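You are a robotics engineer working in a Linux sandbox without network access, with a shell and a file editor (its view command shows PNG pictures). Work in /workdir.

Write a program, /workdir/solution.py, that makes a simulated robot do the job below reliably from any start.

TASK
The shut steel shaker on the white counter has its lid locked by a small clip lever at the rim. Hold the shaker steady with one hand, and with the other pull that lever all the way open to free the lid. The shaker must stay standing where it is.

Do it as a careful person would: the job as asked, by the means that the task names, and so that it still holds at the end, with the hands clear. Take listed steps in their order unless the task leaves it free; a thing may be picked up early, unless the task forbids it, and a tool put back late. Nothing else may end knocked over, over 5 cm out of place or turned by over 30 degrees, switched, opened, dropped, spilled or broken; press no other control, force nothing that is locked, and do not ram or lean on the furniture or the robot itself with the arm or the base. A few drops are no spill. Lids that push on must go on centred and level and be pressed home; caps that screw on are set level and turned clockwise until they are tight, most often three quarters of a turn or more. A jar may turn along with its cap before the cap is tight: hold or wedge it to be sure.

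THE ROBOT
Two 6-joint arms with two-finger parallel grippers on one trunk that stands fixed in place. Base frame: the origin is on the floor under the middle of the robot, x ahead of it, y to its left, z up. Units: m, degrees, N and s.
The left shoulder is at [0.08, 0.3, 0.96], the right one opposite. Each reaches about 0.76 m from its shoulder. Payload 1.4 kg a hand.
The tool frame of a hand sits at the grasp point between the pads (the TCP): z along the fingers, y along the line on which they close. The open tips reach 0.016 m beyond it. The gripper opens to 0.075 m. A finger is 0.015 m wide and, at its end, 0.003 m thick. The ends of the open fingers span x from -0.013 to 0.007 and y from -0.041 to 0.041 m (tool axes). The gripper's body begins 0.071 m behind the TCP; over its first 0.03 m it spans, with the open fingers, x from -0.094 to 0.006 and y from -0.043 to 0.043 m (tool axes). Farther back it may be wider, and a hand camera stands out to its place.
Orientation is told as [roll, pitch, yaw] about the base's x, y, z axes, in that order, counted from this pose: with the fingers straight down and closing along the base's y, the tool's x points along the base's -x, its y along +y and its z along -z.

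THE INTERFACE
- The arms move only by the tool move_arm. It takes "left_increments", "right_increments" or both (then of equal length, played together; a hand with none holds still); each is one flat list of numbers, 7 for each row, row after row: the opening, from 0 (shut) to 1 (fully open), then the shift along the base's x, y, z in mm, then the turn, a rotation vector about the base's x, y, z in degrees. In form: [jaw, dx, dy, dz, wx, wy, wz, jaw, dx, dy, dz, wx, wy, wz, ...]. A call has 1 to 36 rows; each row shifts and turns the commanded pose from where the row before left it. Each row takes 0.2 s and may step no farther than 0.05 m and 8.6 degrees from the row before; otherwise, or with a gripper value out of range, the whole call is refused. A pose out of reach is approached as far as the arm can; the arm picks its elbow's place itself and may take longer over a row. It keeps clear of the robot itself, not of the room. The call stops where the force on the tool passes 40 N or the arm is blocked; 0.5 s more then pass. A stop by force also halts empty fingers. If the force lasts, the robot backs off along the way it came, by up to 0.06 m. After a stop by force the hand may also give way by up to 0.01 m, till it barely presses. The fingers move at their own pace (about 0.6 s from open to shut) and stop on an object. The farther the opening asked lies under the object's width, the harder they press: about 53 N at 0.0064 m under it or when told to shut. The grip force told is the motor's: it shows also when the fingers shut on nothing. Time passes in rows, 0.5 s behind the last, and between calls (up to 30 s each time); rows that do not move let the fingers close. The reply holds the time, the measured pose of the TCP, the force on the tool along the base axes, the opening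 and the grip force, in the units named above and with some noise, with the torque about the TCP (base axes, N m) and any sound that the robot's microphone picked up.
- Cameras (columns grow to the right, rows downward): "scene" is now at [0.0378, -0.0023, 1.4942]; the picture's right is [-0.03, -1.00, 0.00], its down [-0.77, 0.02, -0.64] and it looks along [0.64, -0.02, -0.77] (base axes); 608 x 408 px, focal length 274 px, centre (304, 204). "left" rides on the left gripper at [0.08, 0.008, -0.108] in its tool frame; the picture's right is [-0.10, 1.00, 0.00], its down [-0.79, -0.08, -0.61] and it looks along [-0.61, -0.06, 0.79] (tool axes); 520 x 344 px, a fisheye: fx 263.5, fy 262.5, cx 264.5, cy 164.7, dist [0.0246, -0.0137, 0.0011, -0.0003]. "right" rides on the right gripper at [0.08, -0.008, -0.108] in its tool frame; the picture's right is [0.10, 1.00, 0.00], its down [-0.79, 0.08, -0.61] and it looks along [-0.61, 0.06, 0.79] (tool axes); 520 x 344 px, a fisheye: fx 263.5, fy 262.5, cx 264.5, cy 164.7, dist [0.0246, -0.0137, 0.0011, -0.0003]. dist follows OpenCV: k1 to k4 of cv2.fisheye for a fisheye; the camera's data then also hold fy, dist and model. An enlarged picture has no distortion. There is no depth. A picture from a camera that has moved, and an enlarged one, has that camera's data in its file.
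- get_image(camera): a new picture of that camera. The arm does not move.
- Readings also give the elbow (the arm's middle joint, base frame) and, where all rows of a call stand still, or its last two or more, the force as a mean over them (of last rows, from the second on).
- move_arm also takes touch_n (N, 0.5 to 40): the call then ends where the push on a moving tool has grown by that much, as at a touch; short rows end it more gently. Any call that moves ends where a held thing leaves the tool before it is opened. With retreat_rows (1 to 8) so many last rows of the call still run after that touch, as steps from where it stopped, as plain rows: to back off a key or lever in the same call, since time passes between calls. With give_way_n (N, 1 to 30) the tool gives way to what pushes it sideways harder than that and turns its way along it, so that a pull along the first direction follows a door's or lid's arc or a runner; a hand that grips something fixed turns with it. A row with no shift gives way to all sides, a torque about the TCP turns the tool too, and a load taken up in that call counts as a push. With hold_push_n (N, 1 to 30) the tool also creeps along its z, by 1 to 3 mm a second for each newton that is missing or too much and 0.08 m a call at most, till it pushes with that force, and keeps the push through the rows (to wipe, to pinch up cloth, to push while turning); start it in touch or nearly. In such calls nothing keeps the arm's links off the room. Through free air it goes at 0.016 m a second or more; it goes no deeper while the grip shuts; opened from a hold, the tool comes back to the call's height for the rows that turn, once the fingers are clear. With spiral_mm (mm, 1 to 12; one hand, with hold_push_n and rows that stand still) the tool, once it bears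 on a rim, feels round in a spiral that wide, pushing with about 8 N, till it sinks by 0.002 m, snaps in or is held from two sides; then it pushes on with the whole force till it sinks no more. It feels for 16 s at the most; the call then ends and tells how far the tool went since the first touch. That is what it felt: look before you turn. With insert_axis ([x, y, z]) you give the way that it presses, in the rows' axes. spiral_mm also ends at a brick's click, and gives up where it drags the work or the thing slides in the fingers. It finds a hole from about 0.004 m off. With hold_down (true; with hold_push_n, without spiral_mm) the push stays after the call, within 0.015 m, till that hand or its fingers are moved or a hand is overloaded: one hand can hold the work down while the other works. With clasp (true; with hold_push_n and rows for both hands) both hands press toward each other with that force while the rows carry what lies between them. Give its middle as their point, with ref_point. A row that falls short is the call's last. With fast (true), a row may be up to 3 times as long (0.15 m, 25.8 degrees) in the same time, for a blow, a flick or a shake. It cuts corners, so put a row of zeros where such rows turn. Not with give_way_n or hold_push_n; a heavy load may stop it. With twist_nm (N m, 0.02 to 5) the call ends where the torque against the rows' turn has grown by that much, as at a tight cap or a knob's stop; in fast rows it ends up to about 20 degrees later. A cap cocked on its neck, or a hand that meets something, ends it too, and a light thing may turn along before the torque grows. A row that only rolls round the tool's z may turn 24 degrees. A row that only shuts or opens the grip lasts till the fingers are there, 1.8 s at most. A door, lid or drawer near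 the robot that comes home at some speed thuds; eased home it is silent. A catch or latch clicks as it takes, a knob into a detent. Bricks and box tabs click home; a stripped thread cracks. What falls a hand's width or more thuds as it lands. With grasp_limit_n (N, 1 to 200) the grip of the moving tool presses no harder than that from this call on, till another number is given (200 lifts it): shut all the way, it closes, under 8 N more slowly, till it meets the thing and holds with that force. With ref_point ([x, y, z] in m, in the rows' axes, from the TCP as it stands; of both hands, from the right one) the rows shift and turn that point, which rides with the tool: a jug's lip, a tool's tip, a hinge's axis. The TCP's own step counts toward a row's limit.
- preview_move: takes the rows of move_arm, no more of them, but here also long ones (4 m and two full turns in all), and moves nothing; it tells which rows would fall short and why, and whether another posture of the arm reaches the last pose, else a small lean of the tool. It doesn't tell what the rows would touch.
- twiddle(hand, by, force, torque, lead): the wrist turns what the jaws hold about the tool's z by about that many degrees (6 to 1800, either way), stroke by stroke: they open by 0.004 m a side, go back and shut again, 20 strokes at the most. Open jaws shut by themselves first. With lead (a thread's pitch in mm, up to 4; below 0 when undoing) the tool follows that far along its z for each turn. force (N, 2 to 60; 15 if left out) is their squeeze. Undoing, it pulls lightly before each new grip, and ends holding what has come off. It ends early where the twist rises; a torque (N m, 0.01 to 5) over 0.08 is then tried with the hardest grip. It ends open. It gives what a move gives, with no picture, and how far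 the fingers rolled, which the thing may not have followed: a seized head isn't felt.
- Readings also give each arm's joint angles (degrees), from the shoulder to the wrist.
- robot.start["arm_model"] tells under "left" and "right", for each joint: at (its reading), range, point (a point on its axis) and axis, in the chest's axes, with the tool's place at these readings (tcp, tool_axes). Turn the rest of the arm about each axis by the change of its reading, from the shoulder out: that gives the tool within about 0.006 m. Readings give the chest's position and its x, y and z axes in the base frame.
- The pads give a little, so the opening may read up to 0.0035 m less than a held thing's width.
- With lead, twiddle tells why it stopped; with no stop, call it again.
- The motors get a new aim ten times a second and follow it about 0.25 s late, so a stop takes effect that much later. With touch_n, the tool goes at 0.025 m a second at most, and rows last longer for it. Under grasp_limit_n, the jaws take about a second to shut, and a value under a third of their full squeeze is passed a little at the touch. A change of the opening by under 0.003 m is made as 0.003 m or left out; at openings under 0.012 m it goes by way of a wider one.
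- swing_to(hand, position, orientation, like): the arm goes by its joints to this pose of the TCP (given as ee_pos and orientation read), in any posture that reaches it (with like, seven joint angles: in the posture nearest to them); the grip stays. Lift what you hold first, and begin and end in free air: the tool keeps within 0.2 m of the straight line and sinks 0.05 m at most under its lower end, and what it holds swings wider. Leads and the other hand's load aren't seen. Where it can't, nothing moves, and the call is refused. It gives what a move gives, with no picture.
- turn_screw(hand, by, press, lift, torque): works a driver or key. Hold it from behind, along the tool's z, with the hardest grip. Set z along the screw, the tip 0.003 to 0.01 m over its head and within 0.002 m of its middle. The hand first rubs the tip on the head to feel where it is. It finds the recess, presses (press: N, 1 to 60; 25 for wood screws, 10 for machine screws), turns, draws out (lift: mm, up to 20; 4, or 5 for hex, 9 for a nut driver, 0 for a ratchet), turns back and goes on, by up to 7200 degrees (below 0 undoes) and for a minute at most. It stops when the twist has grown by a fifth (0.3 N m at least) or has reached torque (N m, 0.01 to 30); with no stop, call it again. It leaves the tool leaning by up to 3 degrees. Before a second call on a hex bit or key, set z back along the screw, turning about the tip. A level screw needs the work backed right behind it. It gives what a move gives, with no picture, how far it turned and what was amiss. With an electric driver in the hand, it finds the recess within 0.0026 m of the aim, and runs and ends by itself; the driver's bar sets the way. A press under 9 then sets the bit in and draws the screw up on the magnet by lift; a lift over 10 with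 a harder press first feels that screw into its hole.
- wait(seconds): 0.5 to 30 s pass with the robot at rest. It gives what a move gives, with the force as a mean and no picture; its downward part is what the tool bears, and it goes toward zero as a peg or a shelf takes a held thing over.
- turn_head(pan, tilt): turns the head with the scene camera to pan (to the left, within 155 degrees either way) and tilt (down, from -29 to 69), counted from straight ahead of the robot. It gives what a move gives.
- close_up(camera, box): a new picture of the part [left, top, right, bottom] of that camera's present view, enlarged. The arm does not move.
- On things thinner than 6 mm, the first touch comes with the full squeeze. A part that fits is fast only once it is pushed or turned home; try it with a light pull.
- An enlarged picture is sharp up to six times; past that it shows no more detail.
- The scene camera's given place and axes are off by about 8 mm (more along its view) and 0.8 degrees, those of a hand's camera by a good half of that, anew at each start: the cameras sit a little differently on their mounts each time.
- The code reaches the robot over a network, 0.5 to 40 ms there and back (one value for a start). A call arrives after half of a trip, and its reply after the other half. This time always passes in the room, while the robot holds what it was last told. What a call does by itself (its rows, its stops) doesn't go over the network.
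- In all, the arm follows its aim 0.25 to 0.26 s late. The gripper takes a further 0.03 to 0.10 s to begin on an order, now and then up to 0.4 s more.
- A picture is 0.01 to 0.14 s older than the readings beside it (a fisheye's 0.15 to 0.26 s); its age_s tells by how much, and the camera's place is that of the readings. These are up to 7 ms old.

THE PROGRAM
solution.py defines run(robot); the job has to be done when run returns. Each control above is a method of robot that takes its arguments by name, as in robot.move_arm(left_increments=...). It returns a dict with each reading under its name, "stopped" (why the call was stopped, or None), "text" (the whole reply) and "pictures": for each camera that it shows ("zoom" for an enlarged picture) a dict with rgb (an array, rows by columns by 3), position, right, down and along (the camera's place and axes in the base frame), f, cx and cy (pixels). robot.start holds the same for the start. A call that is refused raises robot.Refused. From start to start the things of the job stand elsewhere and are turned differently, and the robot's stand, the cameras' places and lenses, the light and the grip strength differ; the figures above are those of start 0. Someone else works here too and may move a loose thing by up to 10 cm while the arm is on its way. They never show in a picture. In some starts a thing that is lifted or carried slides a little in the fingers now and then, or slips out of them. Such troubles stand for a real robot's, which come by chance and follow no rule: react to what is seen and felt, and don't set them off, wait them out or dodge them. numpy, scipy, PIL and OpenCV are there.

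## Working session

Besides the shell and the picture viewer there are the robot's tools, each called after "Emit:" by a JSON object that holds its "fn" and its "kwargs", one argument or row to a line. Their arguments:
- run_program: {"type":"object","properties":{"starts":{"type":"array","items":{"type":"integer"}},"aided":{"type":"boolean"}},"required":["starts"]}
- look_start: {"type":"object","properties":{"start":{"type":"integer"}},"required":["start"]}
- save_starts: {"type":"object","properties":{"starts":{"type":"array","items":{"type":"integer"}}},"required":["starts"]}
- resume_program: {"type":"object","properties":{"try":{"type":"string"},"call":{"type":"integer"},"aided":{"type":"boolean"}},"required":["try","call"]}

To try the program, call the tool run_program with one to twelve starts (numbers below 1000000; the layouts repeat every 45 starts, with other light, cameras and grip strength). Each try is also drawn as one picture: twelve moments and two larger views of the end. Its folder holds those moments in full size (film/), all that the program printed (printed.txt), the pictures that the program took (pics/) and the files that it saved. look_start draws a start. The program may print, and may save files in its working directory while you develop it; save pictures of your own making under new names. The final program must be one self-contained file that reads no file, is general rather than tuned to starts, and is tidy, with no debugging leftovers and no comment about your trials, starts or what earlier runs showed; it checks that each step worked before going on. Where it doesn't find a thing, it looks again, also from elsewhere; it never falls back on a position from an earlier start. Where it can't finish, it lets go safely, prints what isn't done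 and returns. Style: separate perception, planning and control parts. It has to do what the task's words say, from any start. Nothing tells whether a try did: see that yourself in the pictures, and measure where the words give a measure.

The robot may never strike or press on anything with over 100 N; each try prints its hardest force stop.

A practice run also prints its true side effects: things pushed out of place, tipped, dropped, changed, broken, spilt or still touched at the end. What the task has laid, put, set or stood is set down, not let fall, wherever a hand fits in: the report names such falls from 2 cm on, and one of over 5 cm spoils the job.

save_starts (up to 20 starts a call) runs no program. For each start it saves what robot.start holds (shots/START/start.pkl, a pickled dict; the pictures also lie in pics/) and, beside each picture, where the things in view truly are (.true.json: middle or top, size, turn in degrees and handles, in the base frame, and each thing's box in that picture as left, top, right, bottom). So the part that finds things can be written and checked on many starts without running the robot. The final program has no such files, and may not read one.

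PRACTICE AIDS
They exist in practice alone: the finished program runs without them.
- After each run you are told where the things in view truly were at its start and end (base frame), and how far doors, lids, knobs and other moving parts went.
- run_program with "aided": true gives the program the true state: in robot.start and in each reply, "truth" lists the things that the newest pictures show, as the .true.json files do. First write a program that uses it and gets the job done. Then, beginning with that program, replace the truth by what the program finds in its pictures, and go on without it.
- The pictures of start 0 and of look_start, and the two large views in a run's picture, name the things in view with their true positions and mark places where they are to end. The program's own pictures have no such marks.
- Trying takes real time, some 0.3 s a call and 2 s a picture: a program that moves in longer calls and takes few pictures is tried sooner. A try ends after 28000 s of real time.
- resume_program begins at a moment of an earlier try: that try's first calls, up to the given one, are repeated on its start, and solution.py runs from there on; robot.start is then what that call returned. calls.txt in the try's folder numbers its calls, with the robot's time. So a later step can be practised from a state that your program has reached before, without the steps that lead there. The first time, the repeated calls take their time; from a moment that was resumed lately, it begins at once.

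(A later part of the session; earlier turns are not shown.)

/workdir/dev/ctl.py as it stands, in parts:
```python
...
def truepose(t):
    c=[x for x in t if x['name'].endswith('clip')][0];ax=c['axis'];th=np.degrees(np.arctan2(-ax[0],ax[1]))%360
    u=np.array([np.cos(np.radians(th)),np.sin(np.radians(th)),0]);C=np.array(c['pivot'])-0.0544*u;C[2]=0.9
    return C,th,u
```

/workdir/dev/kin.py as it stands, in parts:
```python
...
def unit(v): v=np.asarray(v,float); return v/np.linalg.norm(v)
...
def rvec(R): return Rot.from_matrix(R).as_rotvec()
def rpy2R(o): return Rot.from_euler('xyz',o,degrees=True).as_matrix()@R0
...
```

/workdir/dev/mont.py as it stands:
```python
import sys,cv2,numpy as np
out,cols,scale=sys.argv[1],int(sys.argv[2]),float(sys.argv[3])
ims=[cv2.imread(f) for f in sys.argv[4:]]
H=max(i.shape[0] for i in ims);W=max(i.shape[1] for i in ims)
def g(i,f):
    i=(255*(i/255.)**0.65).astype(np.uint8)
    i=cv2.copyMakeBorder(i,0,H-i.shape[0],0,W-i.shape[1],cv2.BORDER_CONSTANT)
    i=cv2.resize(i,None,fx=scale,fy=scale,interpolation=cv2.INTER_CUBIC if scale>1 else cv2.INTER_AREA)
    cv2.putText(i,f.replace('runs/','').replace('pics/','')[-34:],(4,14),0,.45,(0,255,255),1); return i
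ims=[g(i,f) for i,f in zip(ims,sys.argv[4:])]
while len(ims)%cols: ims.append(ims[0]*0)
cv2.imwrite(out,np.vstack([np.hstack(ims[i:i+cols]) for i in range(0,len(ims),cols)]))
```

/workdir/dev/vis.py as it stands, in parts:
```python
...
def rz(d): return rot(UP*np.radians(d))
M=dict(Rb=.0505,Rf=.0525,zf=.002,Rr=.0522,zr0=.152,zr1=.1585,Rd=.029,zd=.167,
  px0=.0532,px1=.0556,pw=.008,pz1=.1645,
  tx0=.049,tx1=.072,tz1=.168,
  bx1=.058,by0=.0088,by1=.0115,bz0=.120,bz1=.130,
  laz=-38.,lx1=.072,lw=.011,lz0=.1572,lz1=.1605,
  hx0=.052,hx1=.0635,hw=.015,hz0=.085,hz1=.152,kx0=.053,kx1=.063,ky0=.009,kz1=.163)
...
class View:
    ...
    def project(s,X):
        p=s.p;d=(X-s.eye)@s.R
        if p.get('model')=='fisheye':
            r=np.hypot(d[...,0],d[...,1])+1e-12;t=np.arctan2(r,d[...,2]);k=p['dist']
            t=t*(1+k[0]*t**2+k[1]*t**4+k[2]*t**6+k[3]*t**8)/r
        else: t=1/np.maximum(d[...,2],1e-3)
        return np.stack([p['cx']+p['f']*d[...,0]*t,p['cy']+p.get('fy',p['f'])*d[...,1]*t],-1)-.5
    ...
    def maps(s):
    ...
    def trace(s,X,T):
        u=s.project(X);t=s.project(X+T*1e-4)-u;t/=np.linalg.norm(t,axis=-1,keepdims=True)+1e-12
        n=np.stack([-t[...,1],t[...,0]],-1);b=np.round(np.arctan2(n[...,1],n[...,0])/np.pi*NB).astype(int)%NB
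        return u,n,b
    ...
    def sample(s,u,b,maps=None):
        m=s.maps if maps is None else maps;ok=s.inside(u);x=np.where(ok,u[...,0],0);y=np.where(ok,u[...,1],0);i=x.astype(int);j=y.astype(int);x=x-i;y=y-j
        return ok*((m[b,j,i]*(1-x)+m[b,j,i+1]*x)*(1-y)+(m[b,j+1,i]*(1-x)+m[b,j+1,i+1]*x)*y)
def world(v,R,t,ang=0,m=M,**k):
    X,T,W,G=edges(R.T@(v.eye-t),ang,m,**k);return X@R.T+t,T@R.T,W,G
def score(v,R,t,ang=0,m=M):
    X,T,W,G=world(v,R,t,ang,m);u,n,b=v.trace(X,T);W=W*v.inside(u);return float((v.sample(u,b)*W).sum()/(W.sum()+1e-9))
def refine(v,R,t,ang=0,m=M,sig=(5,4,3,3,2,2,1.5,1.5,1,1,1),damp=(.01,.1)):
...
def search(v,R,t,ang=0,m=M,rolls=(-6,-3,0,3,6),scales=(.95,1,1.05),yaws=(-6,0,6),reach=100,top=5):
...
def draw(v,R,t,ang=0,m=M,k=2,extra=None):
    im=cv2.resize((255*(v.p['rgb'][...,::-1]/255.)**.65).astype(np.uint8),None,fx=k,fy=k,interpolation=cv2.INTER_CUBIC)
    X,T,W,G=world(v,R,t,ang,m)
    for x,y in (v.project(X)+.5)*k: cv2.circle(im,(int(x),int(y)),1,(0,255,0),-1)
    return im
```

Emit:
{"fn": "run_program", "kwargs": {
  "starts": [2,4,6,9,11,13,15,17,23,24,35,37],
  "aided": true
}}

```text
start 2: the program ran to its end; ended at 13 s after 17 calls; force stops 0; side effects: none; picture: runs/007_start2/film.png
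truly, at the start (base frame, m): front steel shaker middle [0.633, -0.005, 0.982], turned 171.0 degrees; front steel shaker clip middle [0.606, 0.051, 1.05], turned to 0.0 degrees (shut 0.0, open 50.0)
truly, at the end (base frame, m): front steel shaker middle [0.633, -0.005, 0.982], turned 171.0 degrees; front steel shaker clip middle [0.606, 0.051, 1.05], turned to 0.0 degrees (shut 0.0, open 50.0); front steel shaker lid middle [0.634, 0.001, 1.058], turned to -0.0 degrees (shut 0.0, open 105.0)
truly, parts that move: front steel shaker clip turns from 0 (shut) to 50 (open) degrees: 0 at the start, 0 to 0 on the way, 0 at the end; front steel shaker lid turns from 0 (shut) to 105 (open) degrees: -0 at the start, -0 to -0 on the way, -0 at the end

start 4: the program ran to its end; ended at 13 s after 17 calls; force stops 0; side effects: none; picture: runs/007_start4/film.png
truly, at the start (base frame, m): front steel shaker middle [0.631, -0.039, 0.982], turned -110.0 degrees; front steel shaker clip middle [0.572, -0.054, 1.05], turned to 0.0 degrees (shut 0.0, open 50.0)
truly, at the end (base frame, m): front steel shaker middle [0.631, -0.039, 0.982], turned -110.0 degrees; front steel shaker clip middle [0.572, -0.054, 1.05], turned to 0.0 degrees (shut 0.0, open 50.0); front steel shaker lid middle [0.626, -0.037, 1.058], turned to -0.0 degrees (shut 0.0, open 105.0)
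truly, parts that move: front steel shaker clip turns from 0 (shut) to 50 (open) degrees: 0 at the start, 0 to 0 on the way, 0 at the end; front steel shaker lid turns from 0 (shut) to 105 (open) degrees: -0 at the start, -0 to -0 on the way, -0 at the end

start 6: the program ran to its end; ended at 14 s after 17 calls; force stops 0; side effects: none; picture: runs/007_start6/film.png
truly, at the start (base frame, m): front steel shaker middle [0.608, 0.025, 0.982], turned -82.0 degrees; front steel shaker clip middle [0.562, -0.017, 1.05], turned to 0.0 degrees (shut 0.0, open 50.0); front steel shaker lid middle [0.602, 0.024, 1.058], turned to -0.0 degrees (shut 0.0, open 105.0)
truly, at the end (base frame, m): front steel shaker middle [0.608, 0.025, 0.982], turned -82.0 degrees; front steel shaker clip middle [0.562, -0.017, 1.05], turned to 0.0 degrees (shut 0.0, open 50.0); front steel shaker lid middle [0.602, 0.024, 1.058], turned to -0.0 degrees (shut 0.0, open 105.0)
truly, parts that move: front steel shaker clip turns from 0 (shut) to 50 (open) degrees: 0 at the start, 0 to 0 on the way, 0 at the end; front steel shaker lid turns from 0 (shut) to 105 (open) degrees: -0 at the start, -0 to -0 on the way, -0 at the end

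start 9: the program ran to its end; ended at 14 s after 17 calls; force stops 0; side effects: none; picture: runs/007_start9/film.png
truly, at the start (base frame, m): front steel shaker middle [0.617, 0.114, 0.982], turned -88.0 degrees; front steel shaker clip middle [0.567, 0.078, 1.05], turned to 0.0 degrees (shut 0.0, open 50.0); front steel shaker lid middle [0.611, 0.114, 1.058], turned to -0.0 degrees (shut 0.0, open 105.0)
truly, at the end (base frame, m): front steel shaker middle [0.617, 0.114, 0.982], turned -88.0 degrees; front steel shaker clip middle [0.567, 0.078, 1.05], turned to 0.0 degrees (shut 0.0, open 50.0); front steel shaker lid middle [0.611, 0.114, 1.058], turned to -0.0 degrees (shut 0.0, open 105.0)
truly, parts that move: front steel shaker clip turns from 0 (shut) to 50 (open) degrees: 0 at the start, 0 to 0 on the way, 0 at the end; front steel shaker lid turns from 0 (shut) to 105 (open) degrees: -0 at the start, -0 to -0 on the way, -0 at the end

start 11: the program ran to its end; ended at 13 s after 17 calls; force stops 0; side effects: none; picture: runs/007_start11/film.png
truly, at the start (base frame, m): front steel shaker middle [0.5, 0.205, 0.982], turned -68.0 degrees; front steel shaker clip middle [0.466, 0.154, 1.05], turned to 0.0 degrees (shut 0.0, open 50.0); front steel shaker lid middle [0.495, 0.203, 1.058], turned to -0.0 degrees (shut 0.0, open 105.0)
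truly, at the end (base frame, m): front steel shaker middle [0.5, 0.205, 0.982], turned -68.0 degrees; front steel shaker clip middle [0.466, 0.154, 1.05], turned to 0.0 degrees (shut 0.0, open 50.0); front steel shaker lid middle [0.495, 0.203, 1.058], turned to -0.0 degrees (shut 0.0, open 105.0)
truly, parts that move: front steel shaker clip turns from 0 (shut) to 50 (open) degrees: 0 at the start, 0 to 0 on the way, 0 at the end; front steel shaker lid turns from 0 (shut) to 105 (open) degrees: -0 at the start, -0 to -0 on the way, -0 at the end

start 13: the program ran to its end; ended at 14 s after 17 calls; force stops 0; side effects: none; picture: runs/007_start13/film.png
truly, at the start (base frame, m): front steel shaker middle [0.705, -0.078, 0.982], turned -71.0 degrees; front steel shaker clip middle [0.669, -0.128, 1.05], turned to 0.0 degrees (shut 0.0, open 50.0)
truly, at the end (base frame, m): front steel shaker middle [0.705, -0.078, 0.982], turned -71.0 degrees; front steel shaker clip middle [0.669, -0.128, 1.05], turned to 0.0 degrees (shut 0.0, open 50.0); front steel shaker lid middle [0.7, -0.08, 1.058], turned to -0.0 degrees (shut 0.0, open 105.0)
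truly, parts that move: front steel shaker clip turns from 0 (shut) to 50 (open) degrees: 0 at the start, 0 to 0 on the way, 0 at the end; front steel shaker lid turns from 0 (shut) to 105 (open) degrees: -0 at the start, -0 to -0 on the way, -0 at the end

start 15: the program ran to its end; ended at 14 s after 17 calls; force stops 0; side effects: none; picture: runs/007_start15/film.png
truly, at the start (base frame, m): front steel shaker middle [0.604, -0.039, 0.982], turned -53.0 degrees; front steel shaker clip middle [0.585, -0.097, 1.05], turned to 0.0 degrees (shut 0.0, open 50.0); front steel shaker lid middle [0.6, -0.042, 1.058], turned to -0.0 degrees (shut 0.0, open 105.0)
truly, at the end (base frame, m): front steel shaker middle [0.604, -0.039, 0.982], turned -53.0 degrees; front steel shaker clip middle [0.585, -0.097, 1.05], turned to 0.0 degrees (shut 0.0, open 50.0); front steel shaker lid middle [0.6, -0.042, 1.058], turned to -0.0 degrees (shut 0.0, open 105.0)
truly, parts that move: front steel shaker clip turns from 0 (shut) to 50 (open) degrees: 0 at the start, 0 to 0 on the way, 0 at the end; front steel shaker lid turns from 0 (shut) to 105 (open) degrees: -0 at the start, -0 to -0 on the way, -0 at the end

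start 17: the program ran to its end; ended at 15 s after 17 calls; force stops 0; side effects: none; picture: runs/007_start17/film.png
truly, at the start (base frame, m): front steel shaker middle [0.744, -0.007, 0.982], turned -176.0 degrees; front steel shaker clip middle [0.706, 0.041, 1.05], turned to 0.0 degrees (shut 0.0, open 50.0)
truly, at the end (base frame, m): front steel shaker middle [0.744, -0.007, 0.982], turned -176.0 degrees; front steel shaker clip middle [0.706, 0.041, 1.05], turned to 0.0 degrees (shut 0.0, open 50.0); front steel shaker lid middle [0.744, -0.001, 1.058], turned to -0.0 degrees (shut 0.0, open 105.0)
truly, parts that move: front steel shaker clip turns from 0 (shut) to 50 (open) degrees: 0 at the start, 0 to 0 on the way, 0 at the end; front steel shaker lid turns from 0 (shut) to 105 (open) degrees: -0 at the start, -0 to -0 on the way, -0 at the end

start 23: the program ran to its end; ended at 14 s after 17 calls; force stops 0; side effects: none; picture: runs/007_start23/film.png
truly, at the start (base frame, m): front steel shaker middle [0.604, -0.01, 0.982], turned -110.0 degrees; front steel shaker clip middle [0.545, -0.025, 1.05], turned to 0.0 degrees (shut 0.0, open 50.0); front steel shaker lid middle [0.599, -0.008, 1.058], turned to -0.0 degrees (shut 0.0, open 105.0)
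truly, at the end (base frame, m): front steel shaker middle [0.604, -0.01, 0.982], turned -110.0 degrees; front steel shaker clip middle [0.545, -0.025, 1.05], turned to 0.0 degrees (shut 0.0, open 50.0); front steel shaker lid middle [0.599, -0.008, 1.058], turned to -0.0 degrees (shut 0.0, open 105.0)
truly, parts that move: front steel shaker clip turns from 0 (shut) to 50 (open) degrees: 0 at the start, 0 to 0 on the way, 0 at the end; front steel shaker lid turns from 0 (shut) to 105 (open) degrees: -0 at the start, -0 to -0 on the way, -0 at the end

start 24: the program ran to its end; ended at 13 s after 17 calls; force stops 0; side effects: none; picture: runs/007_start24/film.png
truly, at the start (base frame, m): front steel shaker middle [0.502, -0.175, 0.982], turned 162.0 degrees; front steel shaker clip middle [0.485, -0.116, 1.05], turned to 0.0 degrees (shut 0.0, open 50.0); front steel shaker lid middle [0.504, -0.17, 1.058], turned to -0.0 degrees (shut 0.0, open 105.0)
truly, at the end (base frame, m): front steel shaker middle [0.502, -0.175, 0.982], turned 162.0 degrees; front steel shaker clip middle [0.485, -0.116, 1.05], turned to 0.0 degrees (shut 0.0, open 50.0); front steel shaker lid middle [0.504, -0.17, 1.058], turned to -0.0 degrees (shut 0.0, open 105.0)
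truly, parts that move: front steel shaker clip turns from 0 (shut) to 50 (open) degrees: 0 at the start, 0 to 0 on the way, 0 at the end; front steel shaker lid turns from 0 (shut) to 105 (open) degrees: -0 at the start, -0 to -0 on the way, -0 at the end

start 35: the program ran to its end; ended at 13 s after 17 calls; force stops 0; side effects: none; picture: runs/007_start35/film.png
truly, at the start (base frame, m): front steel shaker middle [0.499, -0.293, 0.982], turned -124.0 degrees; front steel shaker clip middle [0.437, -0.294, 1.05], turned to 0.0 degrees (shut 0.0, open 50.0); front steel shaker lid middle [0.494, -0.29, 1.058], turned to -0.0 degrees (shut 0.0, open 105.0)
truly, at the end (base frame, m): front steel shaker middle [0.499, -0.293, 0.982], turned -124.0 degrees; front steel shaker clip middle [0.437, -0.294, 1.05], turned to 0.0 degrees (shut 0.0, open 50.0); front steel shaker lid middle [0.494, -0.29, 1.058], turned to -0.0 degrees (shut 0.0, open 105.0)
truly, parts that move: front steel shaker clip turns from 0 (shut) to 50 (open) degrees: 0 at the start, 0 to 0 on the way, 0 at the end; front steel shaker lid turns from 0 (shut) to 105 (open) degrees: -0 at the start, -0 to -0 on the way, -0 at the end

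start 37: the program ran to its end; ended at 14 s after 17 calls; force stops 0; side effects: none; picture: runs/007_start37/film.png
truly, at the start (base frame, m): front steel shaker middle [0.713, -0.116, 0.982], turned -119.0 degrees; front steel shaker clip middle [0.652, -0.122, 1.05], turned to 0.0 degrees (shut 0.0, open 50.0)
truly, at the end (base frame, m): front steel shaker middle [0.713, -0.116, 0.982], turned -119.0 degrees; front steel shaker clip middle [0.652, -0.122, 1.05], turned to 0.0 degrees (shut 0.0, open 50.0); front steel shaker lid middle [0.708, -0.113, 1.058], turned to -0.0 degrees (shut 0.0, open 105.0)
truly, parts that move: front steel shaker clip turns from 0 (shut) to 50 (open) degrees: 0 at the start, 0 to 0 on the way, 0 at the end; front steel shaker lid turns from 0 (shut) to 105 (open) degrees: -0 at the start, -0 to -0 on the way, -0 at the end
```

```bash
cd /workdir/dev; cat > fitm.py <<'E'
import pickle,time,glob,json,sys
import vis
from vis import *
from ctl import truepose
M.update(hz0=.075,hx0=.051,hx1=.0645,hw=.0145,kx1=.0635)
F=[]
for d in sorted(glob.glob('../runs/00[67]_start*')):
    s=int(d.split('start')[1]);C,th,u=truepose(json.load(open(f'../shots/{s}/pics/000_scene.true.json'))['things'])
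    for tag,r in pickle.load(open(d+'/log.pkl','rb')):
        if 'zoom' not in tag or tag=='scenezoom': continue
        v=View(r['pictures']['zoom'])
        sc,R,t=search(v,rz(th),C,**(dict(rolls=(0,),scales=(1,),yaws=(0,),reach=60) if 'scene' in tag else {}))
        F.append(dict(s=s,tag=tag,p=v.p,R=R,t=t,C=C,th=th,sc=sc,r={k:x for k,x in r.items() if k!='pictures'}))
        print(s,tag,round(sc,3),'rot',np.degrees(rvec(R@rz(-th))).round(1),'top',((t+R@[0,0,.16]-C-[0,0,.16])*1e3).round(1))
pickle.dump(F,open('F1.pkl','wb'))
E
python3 fitm.py; cd ..; python3 dev/mont.py pics/m.png 4 0.9 $(for s in 2 4 6 9 11 13; do ls runs/007_start$s/pics/*zoom.png | sed -n 2,3p; done)
```

```text
0 v0leftzoom 0.416 rot [ 2.6 -2.8 -2.7] top [-2.6  0.7 -0.9]
0 v1leftzoom 0.365 rot [ 1.5 -4.  -0.8] top [ 0.2  3.9 -0.2]
0 v2leftzoom 0.387 rot [-0.3 -5.4 -0.9] top [-3.8  3.9  3. ]
0 v3leftzoom 0.424 rot [-2.1 -5.3 -1.8] top [2.3 3.6 3.9]
0 v4leftzoom 0.34 rot [3.8 0.5 0.9] top [16.  -1.  -2.5]
0 w0rightzoom 0.396 rot [ 0.1  3.6 -2.1] top [ 3.1 -2.6 -6.6]
0 w1rightzoom 0.425 rot [-2.1  2.9  2.1] top [ 4.1  3.1 -4.5]
0 w2rightzoom 0.389 rot [-1.4  2.4  7.5] top [ 3.3  3.8 -1.8]
11 sscenezoom 0.395 rot [-0.6 -0.3  0.1] top [ 5.5 -0.9 -2.9]
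11 hleftzoom 0.391 rot [1.2 1.2 0.1] top [6.  1.7 0.5]
11 c0.1rightzoom 0.366 rot [ 1.7  4.3 -3.4] top [ 13.2   9.5 -12.5]
11 c0.045rightzoom 0.368 rot [ 0.7  5.2 -2.5] top [ 9.8  1.  -7.9]
13 sscenezoom 0.394 rot [ 0.4 -1.3  0.2] top [9.6 6.9 9.1]
13 hleftzoom 0.451 rot [-0.1  3.  -1.9] top [-2.1 -5.2  2.7]
13 c0.1rightzoom 0.361 rot [ 2.  -4.6 -0.7] top [ 6.8  7.  16.6]
13 c0.045rightzoom 0.387 rot [ 3.8 -4.8  1.9] top [-3.2 -8.  16.5]
15 sscenezoom 0.386 rot [ 0.7  0.4 -1.7] top [ 0.9  4.9 -4.3]
15 hleftzoom 0.378 rot [-3.4 -4.   2.6] top [ -6.  -12.4  16.9]
15 c0.1rightzoom 0.352 rot [-1.1  4.5  0.3] top [-2.4 12.8 -7.4]
15 c0.045rightzoom 0.349 rot [-0.6  2.  -0.1] top [4.3 7.1 9.6]
17 sscenezoom 0.403 rot [ 0.1  1.7 -2.1] top [  7.8   0.2 -13. ]
17 hrightzoom 0.43 rot [1.7 0.1 1.4] top [-0.9 12.  23.2]
17 c0.1leftzoom 0.398 rot [-3.3 -5.1  0.5] top [ 3.7 -5.1 26. ]
17 c0.045leftzoom 0.404 rot [-2.4 -4.   0.8] top [ 4.6 -6.1 23.8]
2 sscenezoom 0.388 rot [-0.7  0.4  0.2] top [  6.   -3.9 -16.4]
2 hrightzoom 0.406 rot [-0.3 -2.8  2.6] top [ 1.1  9.4 17.5]
2 c0.1leftzoom 0.332 rot [-1.9 -0.   0.8] top [ 0.5 -4.2  7.3]
2 c0.045leftzoom 0.351 rot [-1.5 -0.2  0.8] top [-0.7 -3.4  9.8]
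23 sscenezoom 0.393 rot [-0.5 -0.8  0.6] top [ -9.7 -15.3   8.1]
23 hleftzoom 0.303 rot [-0.8 -7.4  1.1] top [  0.4 -19.7  32.5]
23 c0.1rightzoom 0.372 rot [ 1.8 -3.  -1.1] top [ 4.6  4.3 18.7]
23 c0.045rightzoom 0.387 rot [ 2.4 -3.9 -2.1] top [-0.1  0.7 16.7]
24 sscenezoom 0.409 rot [-0.3 -0.8  1.4] top [10.7  6.8  9.6]
24 hrightzoom 0.342 rot [0.2 3.8 1.3] top [  9.8   6.7 -10.5]
24 c0.1leftzoom 0.394 rot [ 0.1 -1.4  0.2] top [ 5.2 -1.4  4.7]
24 c0.045leftzoom 0.418 rot [-1.2 -1.7  0.6] top [ 3.2 -0.   7.1]
35 sscenezoom 0.401 rot [-0.4 -1.8  0.2] top [ 17.5 -14.5  14.4]
35 hleftzoom 0.391 rot [ 1.6 -5.  -1.3] top [  0.2 -20.7  18.9]
35 c0.1rightzoom 0.386 rot [-1.  -1.4 -1.4] top [ 8.3 -3.   9.3]
35 c0.045rightzoom 0.369 rot [-0.8 -2.2 -1.1] top [ 5.7 -0.1 10.7]
37 sscenezoom 0.395 rot [0.4 0.1 0.1] top [18.7 -7.1 -4.1]
37 hleftzoom 0.365 rot [-0.3  4.  -0.5] top [-4.  -1.6 -9. ]
37 c0.1rightzoom 0.405 rot [1.5 0.5 0.3] top [11.1  0.8 -1. ]
37 c0.045rightzoom 0.419 rot [1.2 0.8 0.3] top [11.5 -2.8  2.6]
4 sscenezoom 0.376 rot [ 0.3 -0.6 -0.2] top [ 22.2  -6.3 -12.3]
4 hleftzoom 0.371 rot [-0.4 -0.1  3. ] top [-3.3 -9.7 13.7]
4 c0.1rightzoom 0.408 rot [ 1.9  1.3 -1.2] top [-0.2  1.7  5.1]
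4 c0.045rightzoom 0.392 rot [ 2.   1.5 -1.3] top [ 0.9 -2.3  5.4]
6 sscenezoom 0.382 rot [ 0.7 -0.3  0. ] top [14.1  7.2 -5.6]
6 hleftzoom 0.369 rot [-3.2 -7.8 -2. ] top [-8.7  2.7 25.8]
6 c0.1rightzoom 0.366 rot [ 0.6  2.3 -4.3] top [ 7.1  1.5 -4.7]
6 c0.045rightzoom 0.381 rot [ 0.3  2.5 -4.2] top [ 6.7  3.2 -2.9]
9 sscenezoom 0.406 rot [-0.1 -0.6 -0. ] top [15.7  3.3 -3.4]
9 hleftzoom 0.376 rot [ 4.8 -2.3  5.6] top [-3.6 -4.6  5.5]
9 c0.1rightzoom 0.377 rot [-4.1 -3.7  3.4] top [17.3 15.2  2.1]
9 c0.045rightzoom 0.392 rot [-3.9 -4.3  4. ] top [16.  16.4  5.3]
```

View /workdir/pics/m.png

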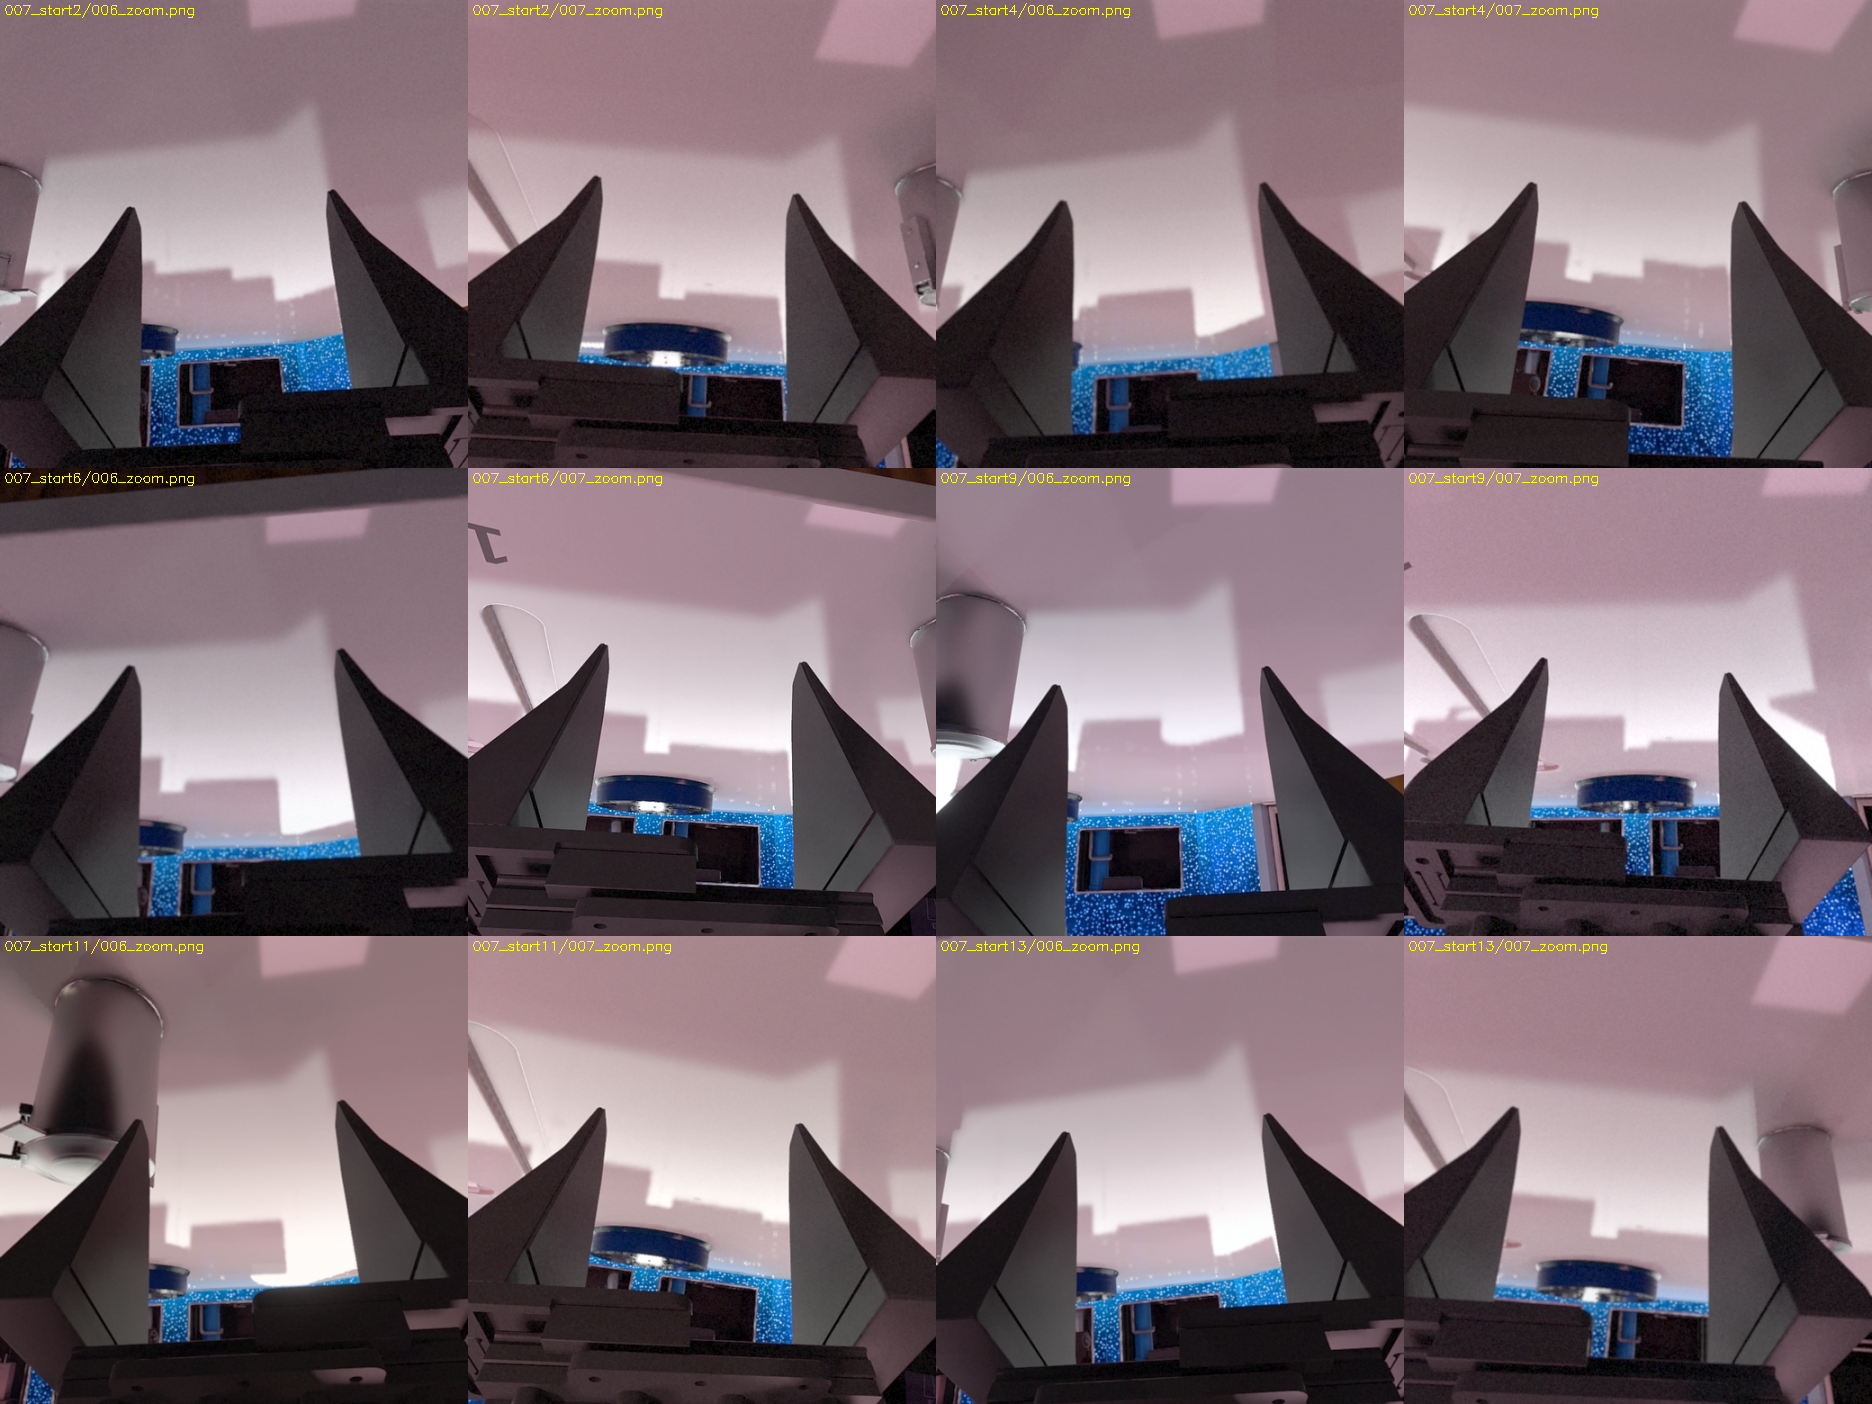

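```bash
cd /workdir/dev; cat > optm.py <<'E'
import pickle,time
from vis import *
M.update(hz0=.075,hx0=.051,hx1=.0645,hw=.0145,kx1=.0635)
F=pickle.load(open('F1.pkl','rb'))
for f in F: f['v']=View(f['p']); f['v']._m=f['v'].maps.astype(np.float16)
def sc(m,Fs):
    return np.mean([score(f['v'],f['R'],f['t'],0,m) for f in Fs])
for it in range(4):
    for k in M:
        if k in(): continue
        st=(.5 if k=='laz' else .0003)*(1 if it<2 else .6)
        ds=np.array([-6,-4,-2,-1,0,1,2,4,6] if it==0 else [-2,-1,0,1,2])*st
        if k=='hz0' and it==0: ds=np.arange(-.02,.012,.001)
        if k in('Rd','zd'): continue
        s=[sc({**M,k:M[k]+d},F) for d in ds];M[k]=round(M[k]+ds[np.argmax(s)],5)
    for f in F: f['R'],f['t']=refine(f['v'],f['R'],f['t'],sig=(3,2,2,1.5,1,1,1))
    print(it,sc(M,F),{k:float(x) for k,x in M.items()},flush=True)
for f in F: del f['v']
pickle.dump((M,F),open('F2.pkl','wb'))
E
time python3 optm.py
```

```text
0 0.41944881656078437 {'Rb': 0.0505, 'Rf': 0.0522, 'zf': 0.0002, 'Rr': 0.0525, 'zr0': 0.1538, 'zr1': 0.1591, 'Rd': 0.029, 'zd': 0.167, 'px0': 0.0538, 'px1': 0.0559, 'pw': 0.0077, 'pz1': 0.1645, 'tx0': 0.0508, 'tx1': 0.0717, 'tz1': 0.168, 'bx1': 0.058, 'by0': 0.0091, 'by1': 0.0112, 'bz0': 0.1197, 'bz1': 0.1288, 'laz': -38.0, 'lx1': 0.0708, 'lw': 0.011, 'lz0': 0.1569, 'lz1': 0.1602, 'hx0': 0.0513, 'hx1': 0.0645, 'hw': 0.0145, 'hz0': 0.067, 'hz1': 0.1526, 'kx0': 0.0533, 'kx1': 0.0638, 'ky0': 0.0102, 'kz1': 0.1627}
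1 0.4411469345350171 {'Rb': 0.0505, 'Rf': 0.0528, 'zf': -0.0001, 'Rr': 0.0525, 'zr0': 0.1538, 'zr1': 0.1597, 'Rd': 0.029, 'zd': 0.167, 'px0': 0.0538, 'px1': 0.0562, 'pw': 0.0074, 'pz1': 0.1645, 'tx0': 0.0511, 'tx1': 0.072, 'tz1': 0.1677, 'bx1': 0.0583, 'by0': 0.0091, 'by1': 0.0112, 'bz0': 0.1194, 'bz1': 0.1285, 'laz': -38.0, 'lx1': 0.0702, 'lw': 0.0113, 'lz0': 0.1569, 'lz1': 0.1599, 'hx0': 0.0516, 'hx1': 0.0645, 'hw': 0.0145, 'hz0': 0.067, 'hz1': 0.1526, 'kx0': 0.0533, 'kx1': 0.0638, 'ky0': 0.0105, 'kz1': 0.1621}
2 0.45219456121551105 {'Rb': 0.05068, 'Rf': 0.0528, 'zf': -0.00046, 'Rr': 0.0525, 'zr0': 0.1538, 'zr1': 0.16006, 'Rd': 0.029, 'zd': 0.167, 'px0': 0.0538, 'px1': 0.05656, 'pw': 0.0074, 'pz1': 0.1645, 'tx0': 0.05092, 'tx1': 0.07236, 'tz1': 0.16752, 'bx1': 0.0583, 'by0': 0.0091, 'by1': 0.01102, 'bz0': 0.11904, 'bz1': 0.1285, 'laz': -38.0, 'lx1': 0.07002, 'lw': 0.0113, 'lz0': 0.15672, 'lz1': 0.15972, 'hx0': 0.0516, 'hx1': 0.0645, 'hw': 0.01432, 'hz0': 0.067, 'hz1': 0.1526, 'kx0': 0.0533, 'kx1': 0.0638, 'ky0': 0.01086, 'kz1': 0.16174}
3 0.45798661375419175 {'Rb': 0.05068, 'Rf': 0.05298, 'zf': -0.00082, 'Rr': 0.0525, 'zr0': 0.1538, 'zr1': 0.16024, 'Rd': 0.029, 'zd': 0.167, 'px0': 0.0538, 'px1': 0.05692, 'pw': 0.0074, 'pz1': 0.1645, 'tx0': 0.05092, 'tx1': 0.07254, 'tz1': 0.16752, 'bx1': 0.05866, 'by0': 0.0091, 'by1': 0.01102, 'bz0': 0.11868, 'bz1': 0.12832, 'laz': -38.0, 'lx1': 0.07002, 'lw': 0.01148, 'lz0': 0.15654, 'lz1': 0.1599, 'hx0': 0.0516, 'hx1': 0.0645, 'hw': 0.01414, 'hz0': 0.067, 'hz1': 0.1526, 'kx0': 0.05366, 'kx1': 0.06416, 'ky0': 0.01122, 'kz1': 0.16174}
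real	2m57.125s
user	2m56.157s
sys	0m0.868s
```

```bash
cd /workdir/dev; cat > optb.py <<'E'
import pickle,time
from vis import *
m0,F=pickle.load(open('F2.pkl','rb'));M.update(m0)
for f in F: f['v']=View(f['p']); f['v']._m=f['v'].maps.astype(np.float16)
keys=[k for k in M if k not in('Rd','zd')];unitk=np.array([10. if k=='laz' else .01 for k in keys])
for it,sg in enumerate([2,2,1.5,1.5,1.2,1.2,1,1,1,1,1,1,1,1]):
    A=np.zeros((len(keys),)*2);B=np.zeros(len(keys))
    for f in F:
        v=f['v'];R,t=f['R'],f['t']=refine(v,f['R'],f['t'],sig=(2,1.5,1,1))
        X,T,W,G=world(v,R,t);u,n,b=v.trace(X,T);c=t+R@[0,0,.14]
        d=np.linspace(-2.5*sg,2.5*sg,21);P=v.sample(u[:,None]+n[:,None]*d[:,None],b[:,None])**2*np.exp(-d*d/(2*sg*sg))
        s=P.sum(1)+1e-9;off=P@d/s;w=W*s/(s+.3)
        g=np.stack([((v.project(X+1e-4*e)-u)*n).sum(1)/1e-4 for e in np.eye(3)],1);J=np.c_[g,np.cross(X-c,g)]
        K=[]
        for k,un in zip(keys,unitk):
            X2=world(v,R,t,0,{**M,k:M[k]+un*1e-6})[0]
            K.append(((X2-X)*g).sum(1)/1e-6 if len(X2)==len(X) and np.abs(X2-X).max()<1e-6 else np.zeros(len(X)))
        K=np.array(K).T;H=np.linalg.inv(J.T@(J*w[:,None])+np.diag([1e4]*3+[100]*3));JK=J.T@(K*w[:,None])
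        A+=K.T@(K*w[:,None])-JK.T@H@JK;B+=K.T@(w*off)-JK.T@H@(J.T@(w*off))
    A+=np.eye(len(keys))*200
    for co,val in(({'Rr':1},.0523),({'pz1':.5,'tz1':.5},.166)):
        a=np.array([co.get(k,0) for k in keys])*unitk;e=val-sum(M[k]*x for k,x in co.items());A+=np.outer(a,a)*1e13;B+=a*e*1e13
    x=np.linalg.solve(A,B)*unitk*1.5
    for k,dx in zip(keys,x): M[k]=float(M[k]+(dx if k!='Rr' else dx/1.5))
    print(it,np.mean([score(f['v'],f['R'],f['t']) for f in F]),np.abs(x/unitk).max()*10)
print({k:round(x,4) for k,x in M.items()})
ims=[]
for f in F:
    if f['s'] in(0,) and f['tag'][:2] in('v0','v4','w0','w1') or f['s'] in (4,13) and f['tag'][0]=='s':
        im=draw(f['v'],f['R'],f['t'],k=2);c=((f['v'].project(f['t']+f['R']@[0,0,.11 if f['tag'][0]=='s' else .14]))*2).astype(int)
        ims.append(cv2.getRectSubPix(im,(680,600),(float(c[0]),float(c[1]))))
cv2.imwrite('../pics/m.png',np.vstack([np.hstack(ims[:3]),np.hstack(ims[3:6])]))
for f in F: del f['v']
pickle.dump((M,F),open('F3.pkl','wb'))
E
time python3 optb.py
```

```text
0 0.43495212180781856 1.736585358299692
1 0.4548576167505337 0.576710499181015
2 0.4625156578571247 0.19768770729565166
3 0.4614545419478554 0.15312554148451407
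4 0.4624105005772788 0.0885170755711295
5 0.4641211451273732 0.07946360983371502
6 0.4654102766408625 0.06765584170017937
7 0.4662821084589371 0.06151988793327112
8 0.4670600960355219 0.05573979846948786
9 0.46773625522608914 0.049568867728354116
10 0.46911021609141823 0.0423377016212742
11 0.4696578255128333 0.03711670605584063
12 0.47046435544010745 0.03213148888915221
13 0.4716975626427588 0.03738702721588881
{'Rb': 0.0507, 'Rf': 0.052, 'zf': 0.0017, 'Rr': 0.0523, 'zr0': 0.1548, 'zr1': 0.1619, 'Rd': 0.029, 'zd': 0.167, 'px0': 0.0544, 'px1': 0.0572, 'pw': 0.0074, 'pz1': 0.1641, 'tx0': 0.0503, 'tx1': 0.073, 'tz1': 0.1679, 'bx1': 0.0586, 'by0': 0.0095, 'by1': 0.0111, 'bz0': 0.1194, 'bz1': 0.1289, 'laz': -37.9957, 'lx1': 0.0705, 'lw': 0.0115, 'lz0': 0.1573, 'lz1': 0.1608, 'hx0': 0.0506, 'hx1': 0.0647, 'hw': 0.0135, 'hz0': 0.069, 'hz1': 0.1524, 'kx0': 0.0547, 'kx1': 0.0647, 'ky0': 0.0115, 'kz1': 0.1636}
real	2m17.178s
user	2m9.104s
sys	0m0.912s
```

View /workdir/pics/m.png

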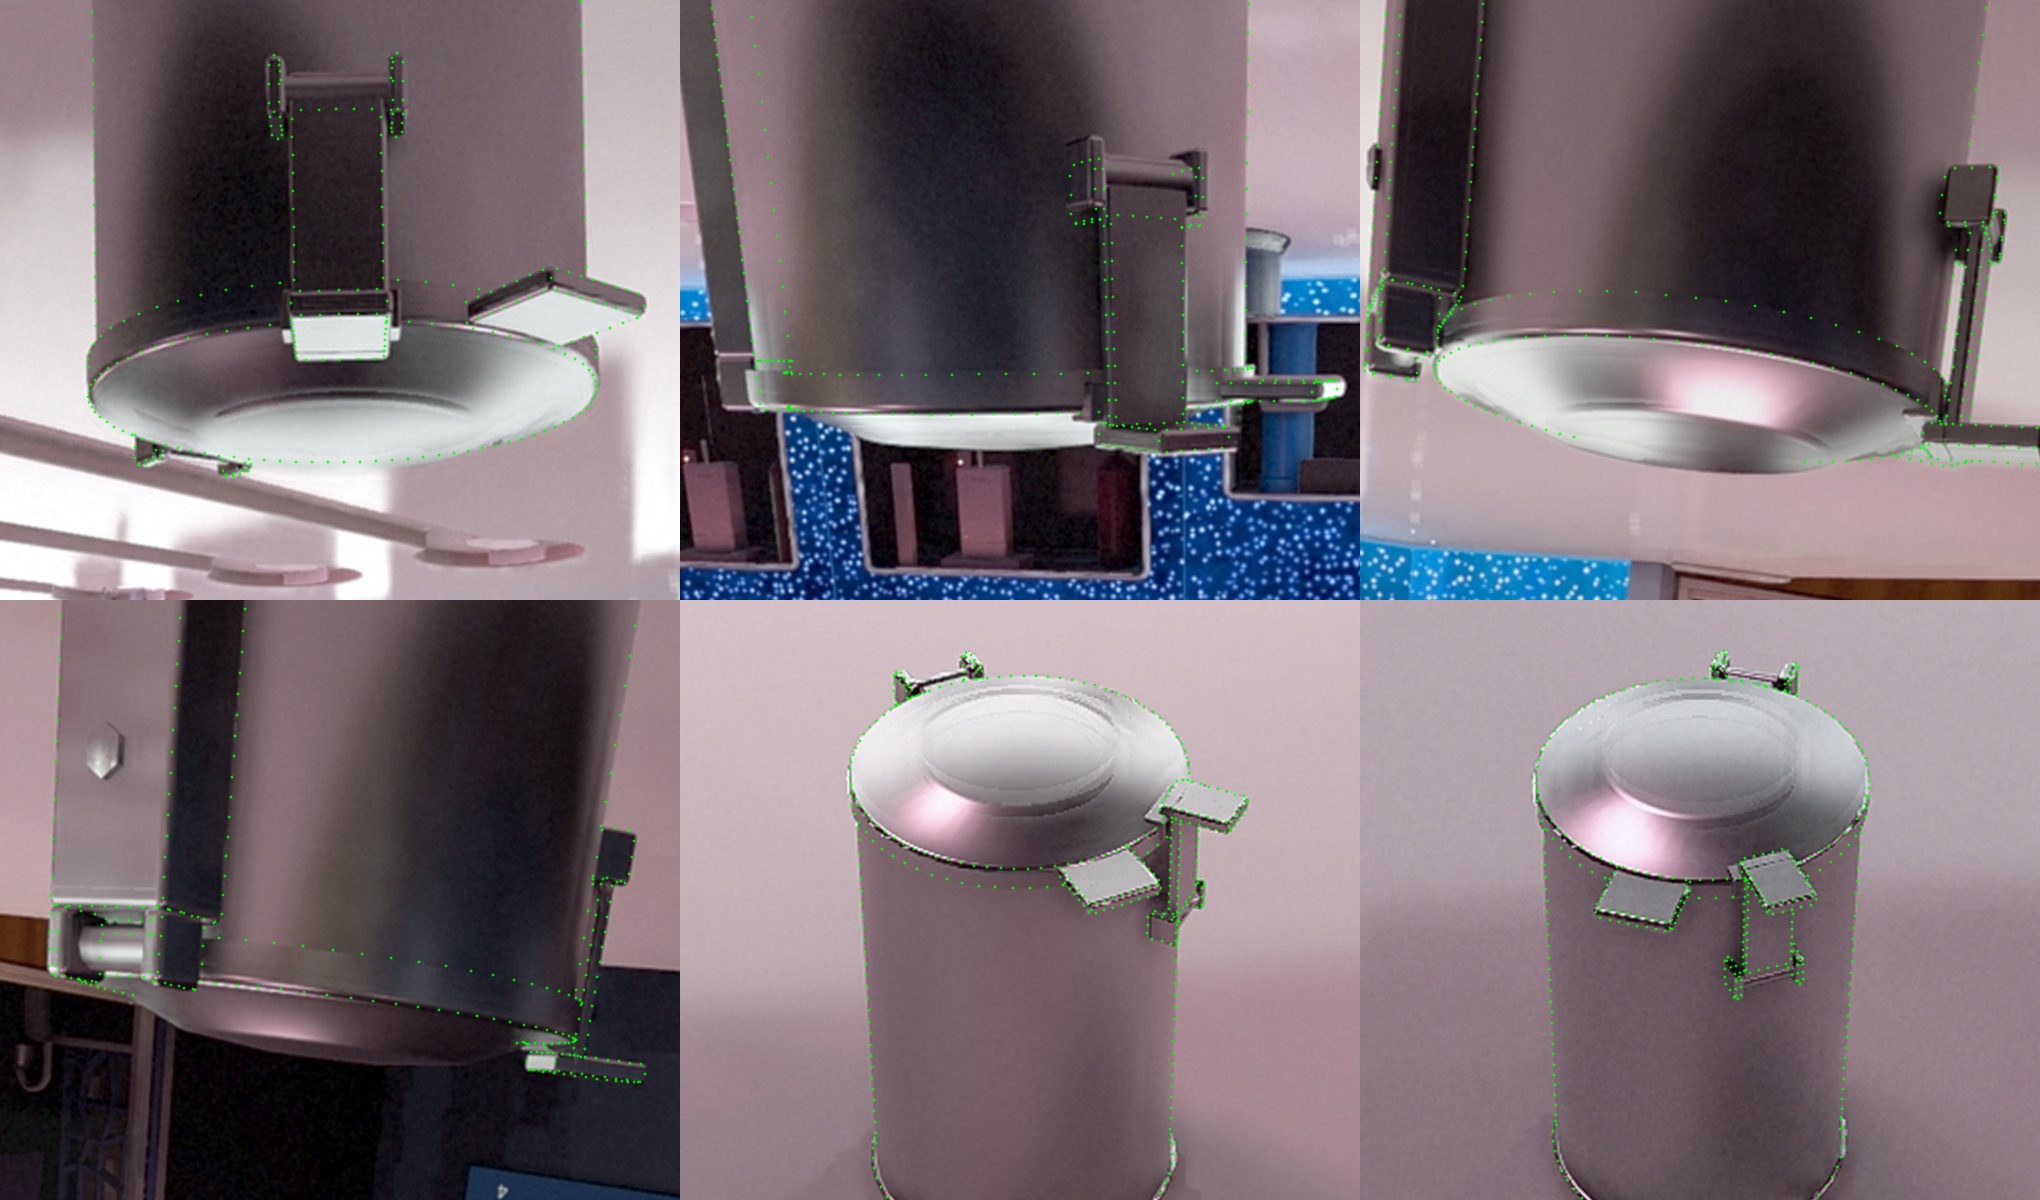

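```bash
cd /workdir/dev; cat > tips.py <<'E'
import pickle,glob
from vis import *
out=[];ims=[];CT={}
for d in sorted(glob.glob('../runs/007_start*')):
    L=pickle.load(open(d+'/log.pkl','rb'))
    st=pickle.load(open('../shots/%s/start.pkl'%d.split('start')[1],'rb'))
    for tag,r in L:
        if tag[0]!='f': continue
        h=tag[1:];p=r['pictures']['zoom'];v=View(p);P=np.array(st[h+'_ee_pos']);R=rpy2R(st[h+'_orientation']);v0=View(st['pictures'][h])
        eye=R.T@(v0.eye-P);Rc=R.T@v0.R
        g=cv2.GaussianBlur(p['rgb'].astype(np.float32).mean(2),(0,0),.8);rays=[]
        for sy in(-1,1):
            c=(np.array([0,sy*.0385,.016])-eye)@Rc;u=np.array([p['cx'],p['cy']])+p['f']*c[:2]/c[2]
            x0,y0=int(u[0]-60),int(u[1]-60);w=g[y0:y0+140,x0:x0+120];th=(np.percentile(w,5)+np.median(w[:60]))/2
            n,lab,stt,_=cv2.connectedComponentsWithStats((w<th).astype(np.uint8));k=1+stt[1:,4].argmax();ys,xs=np.nonzero(lab==k);top=ys.min()
            q=np.array([x0+xs[ys<=top+2].mean()+.5,y0+top]);rays.append(Rc@unit(np.r_[(q-[p['cx'],p['cy']])/p['f'],1]))
            ct=cv2.findContours((lab==k).astype(np.uint8),cv2.RETR_EXTERNAL,cv2.CHAIN_APPROX_NONE)[0][0][:,0]+[x0+.5,y0+.5]
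            CT.setdefault((h,sy),[]).append((ct-q)/p['f'])
            if len(ims)<16: ims.append(cv2.resize((255*(cv2.getRectSubPix(p['rgb'],(90,110),(float(q[0]),float(q[1]+40)))[...,::-1]/255)**.6).astype(np.uint8),None,fx=2.5,fy=2.5,interpolation=cv2.INTER_CUBIC))
        s=.077/np.linalg.norm(rays[0]/(rays[0]@[-.54,0,.84])-rays[1]/(rays[1]@[-.54,0,.84]))
        X=np.array([eye+s*a/(a@[-.54,0,.84]) for a in rays])*1e3
        print(d[-7:],h,eye.round(4),round(p['f']),r[h+'_opening'],X.mean(0).round(1),(X[1]-X[0]).round(1));out.append(X.mean(0))
print(np.median(out,0),np.mean(out,0),np.std(out,0))
cv2.imwrite('../pics/m.png',np.vstack([np.hstack(ims[:8]),np.hstack(ims[8:])]))
E
python3 tips.py
```

```text
Traceback (most recent call last):
  File "/workdir/dev/tips.py", line 22, in <module>
    print(d[-7:],h,eye.round(4),round(p['f']),r[h+'_opening'],X.mean(0).round(1),(X[1]-X[0]).round(1));out.append(X.mean(0))
                                              ~^^^^^^^^^^^^^^
KeyError: 'left_opening'
```

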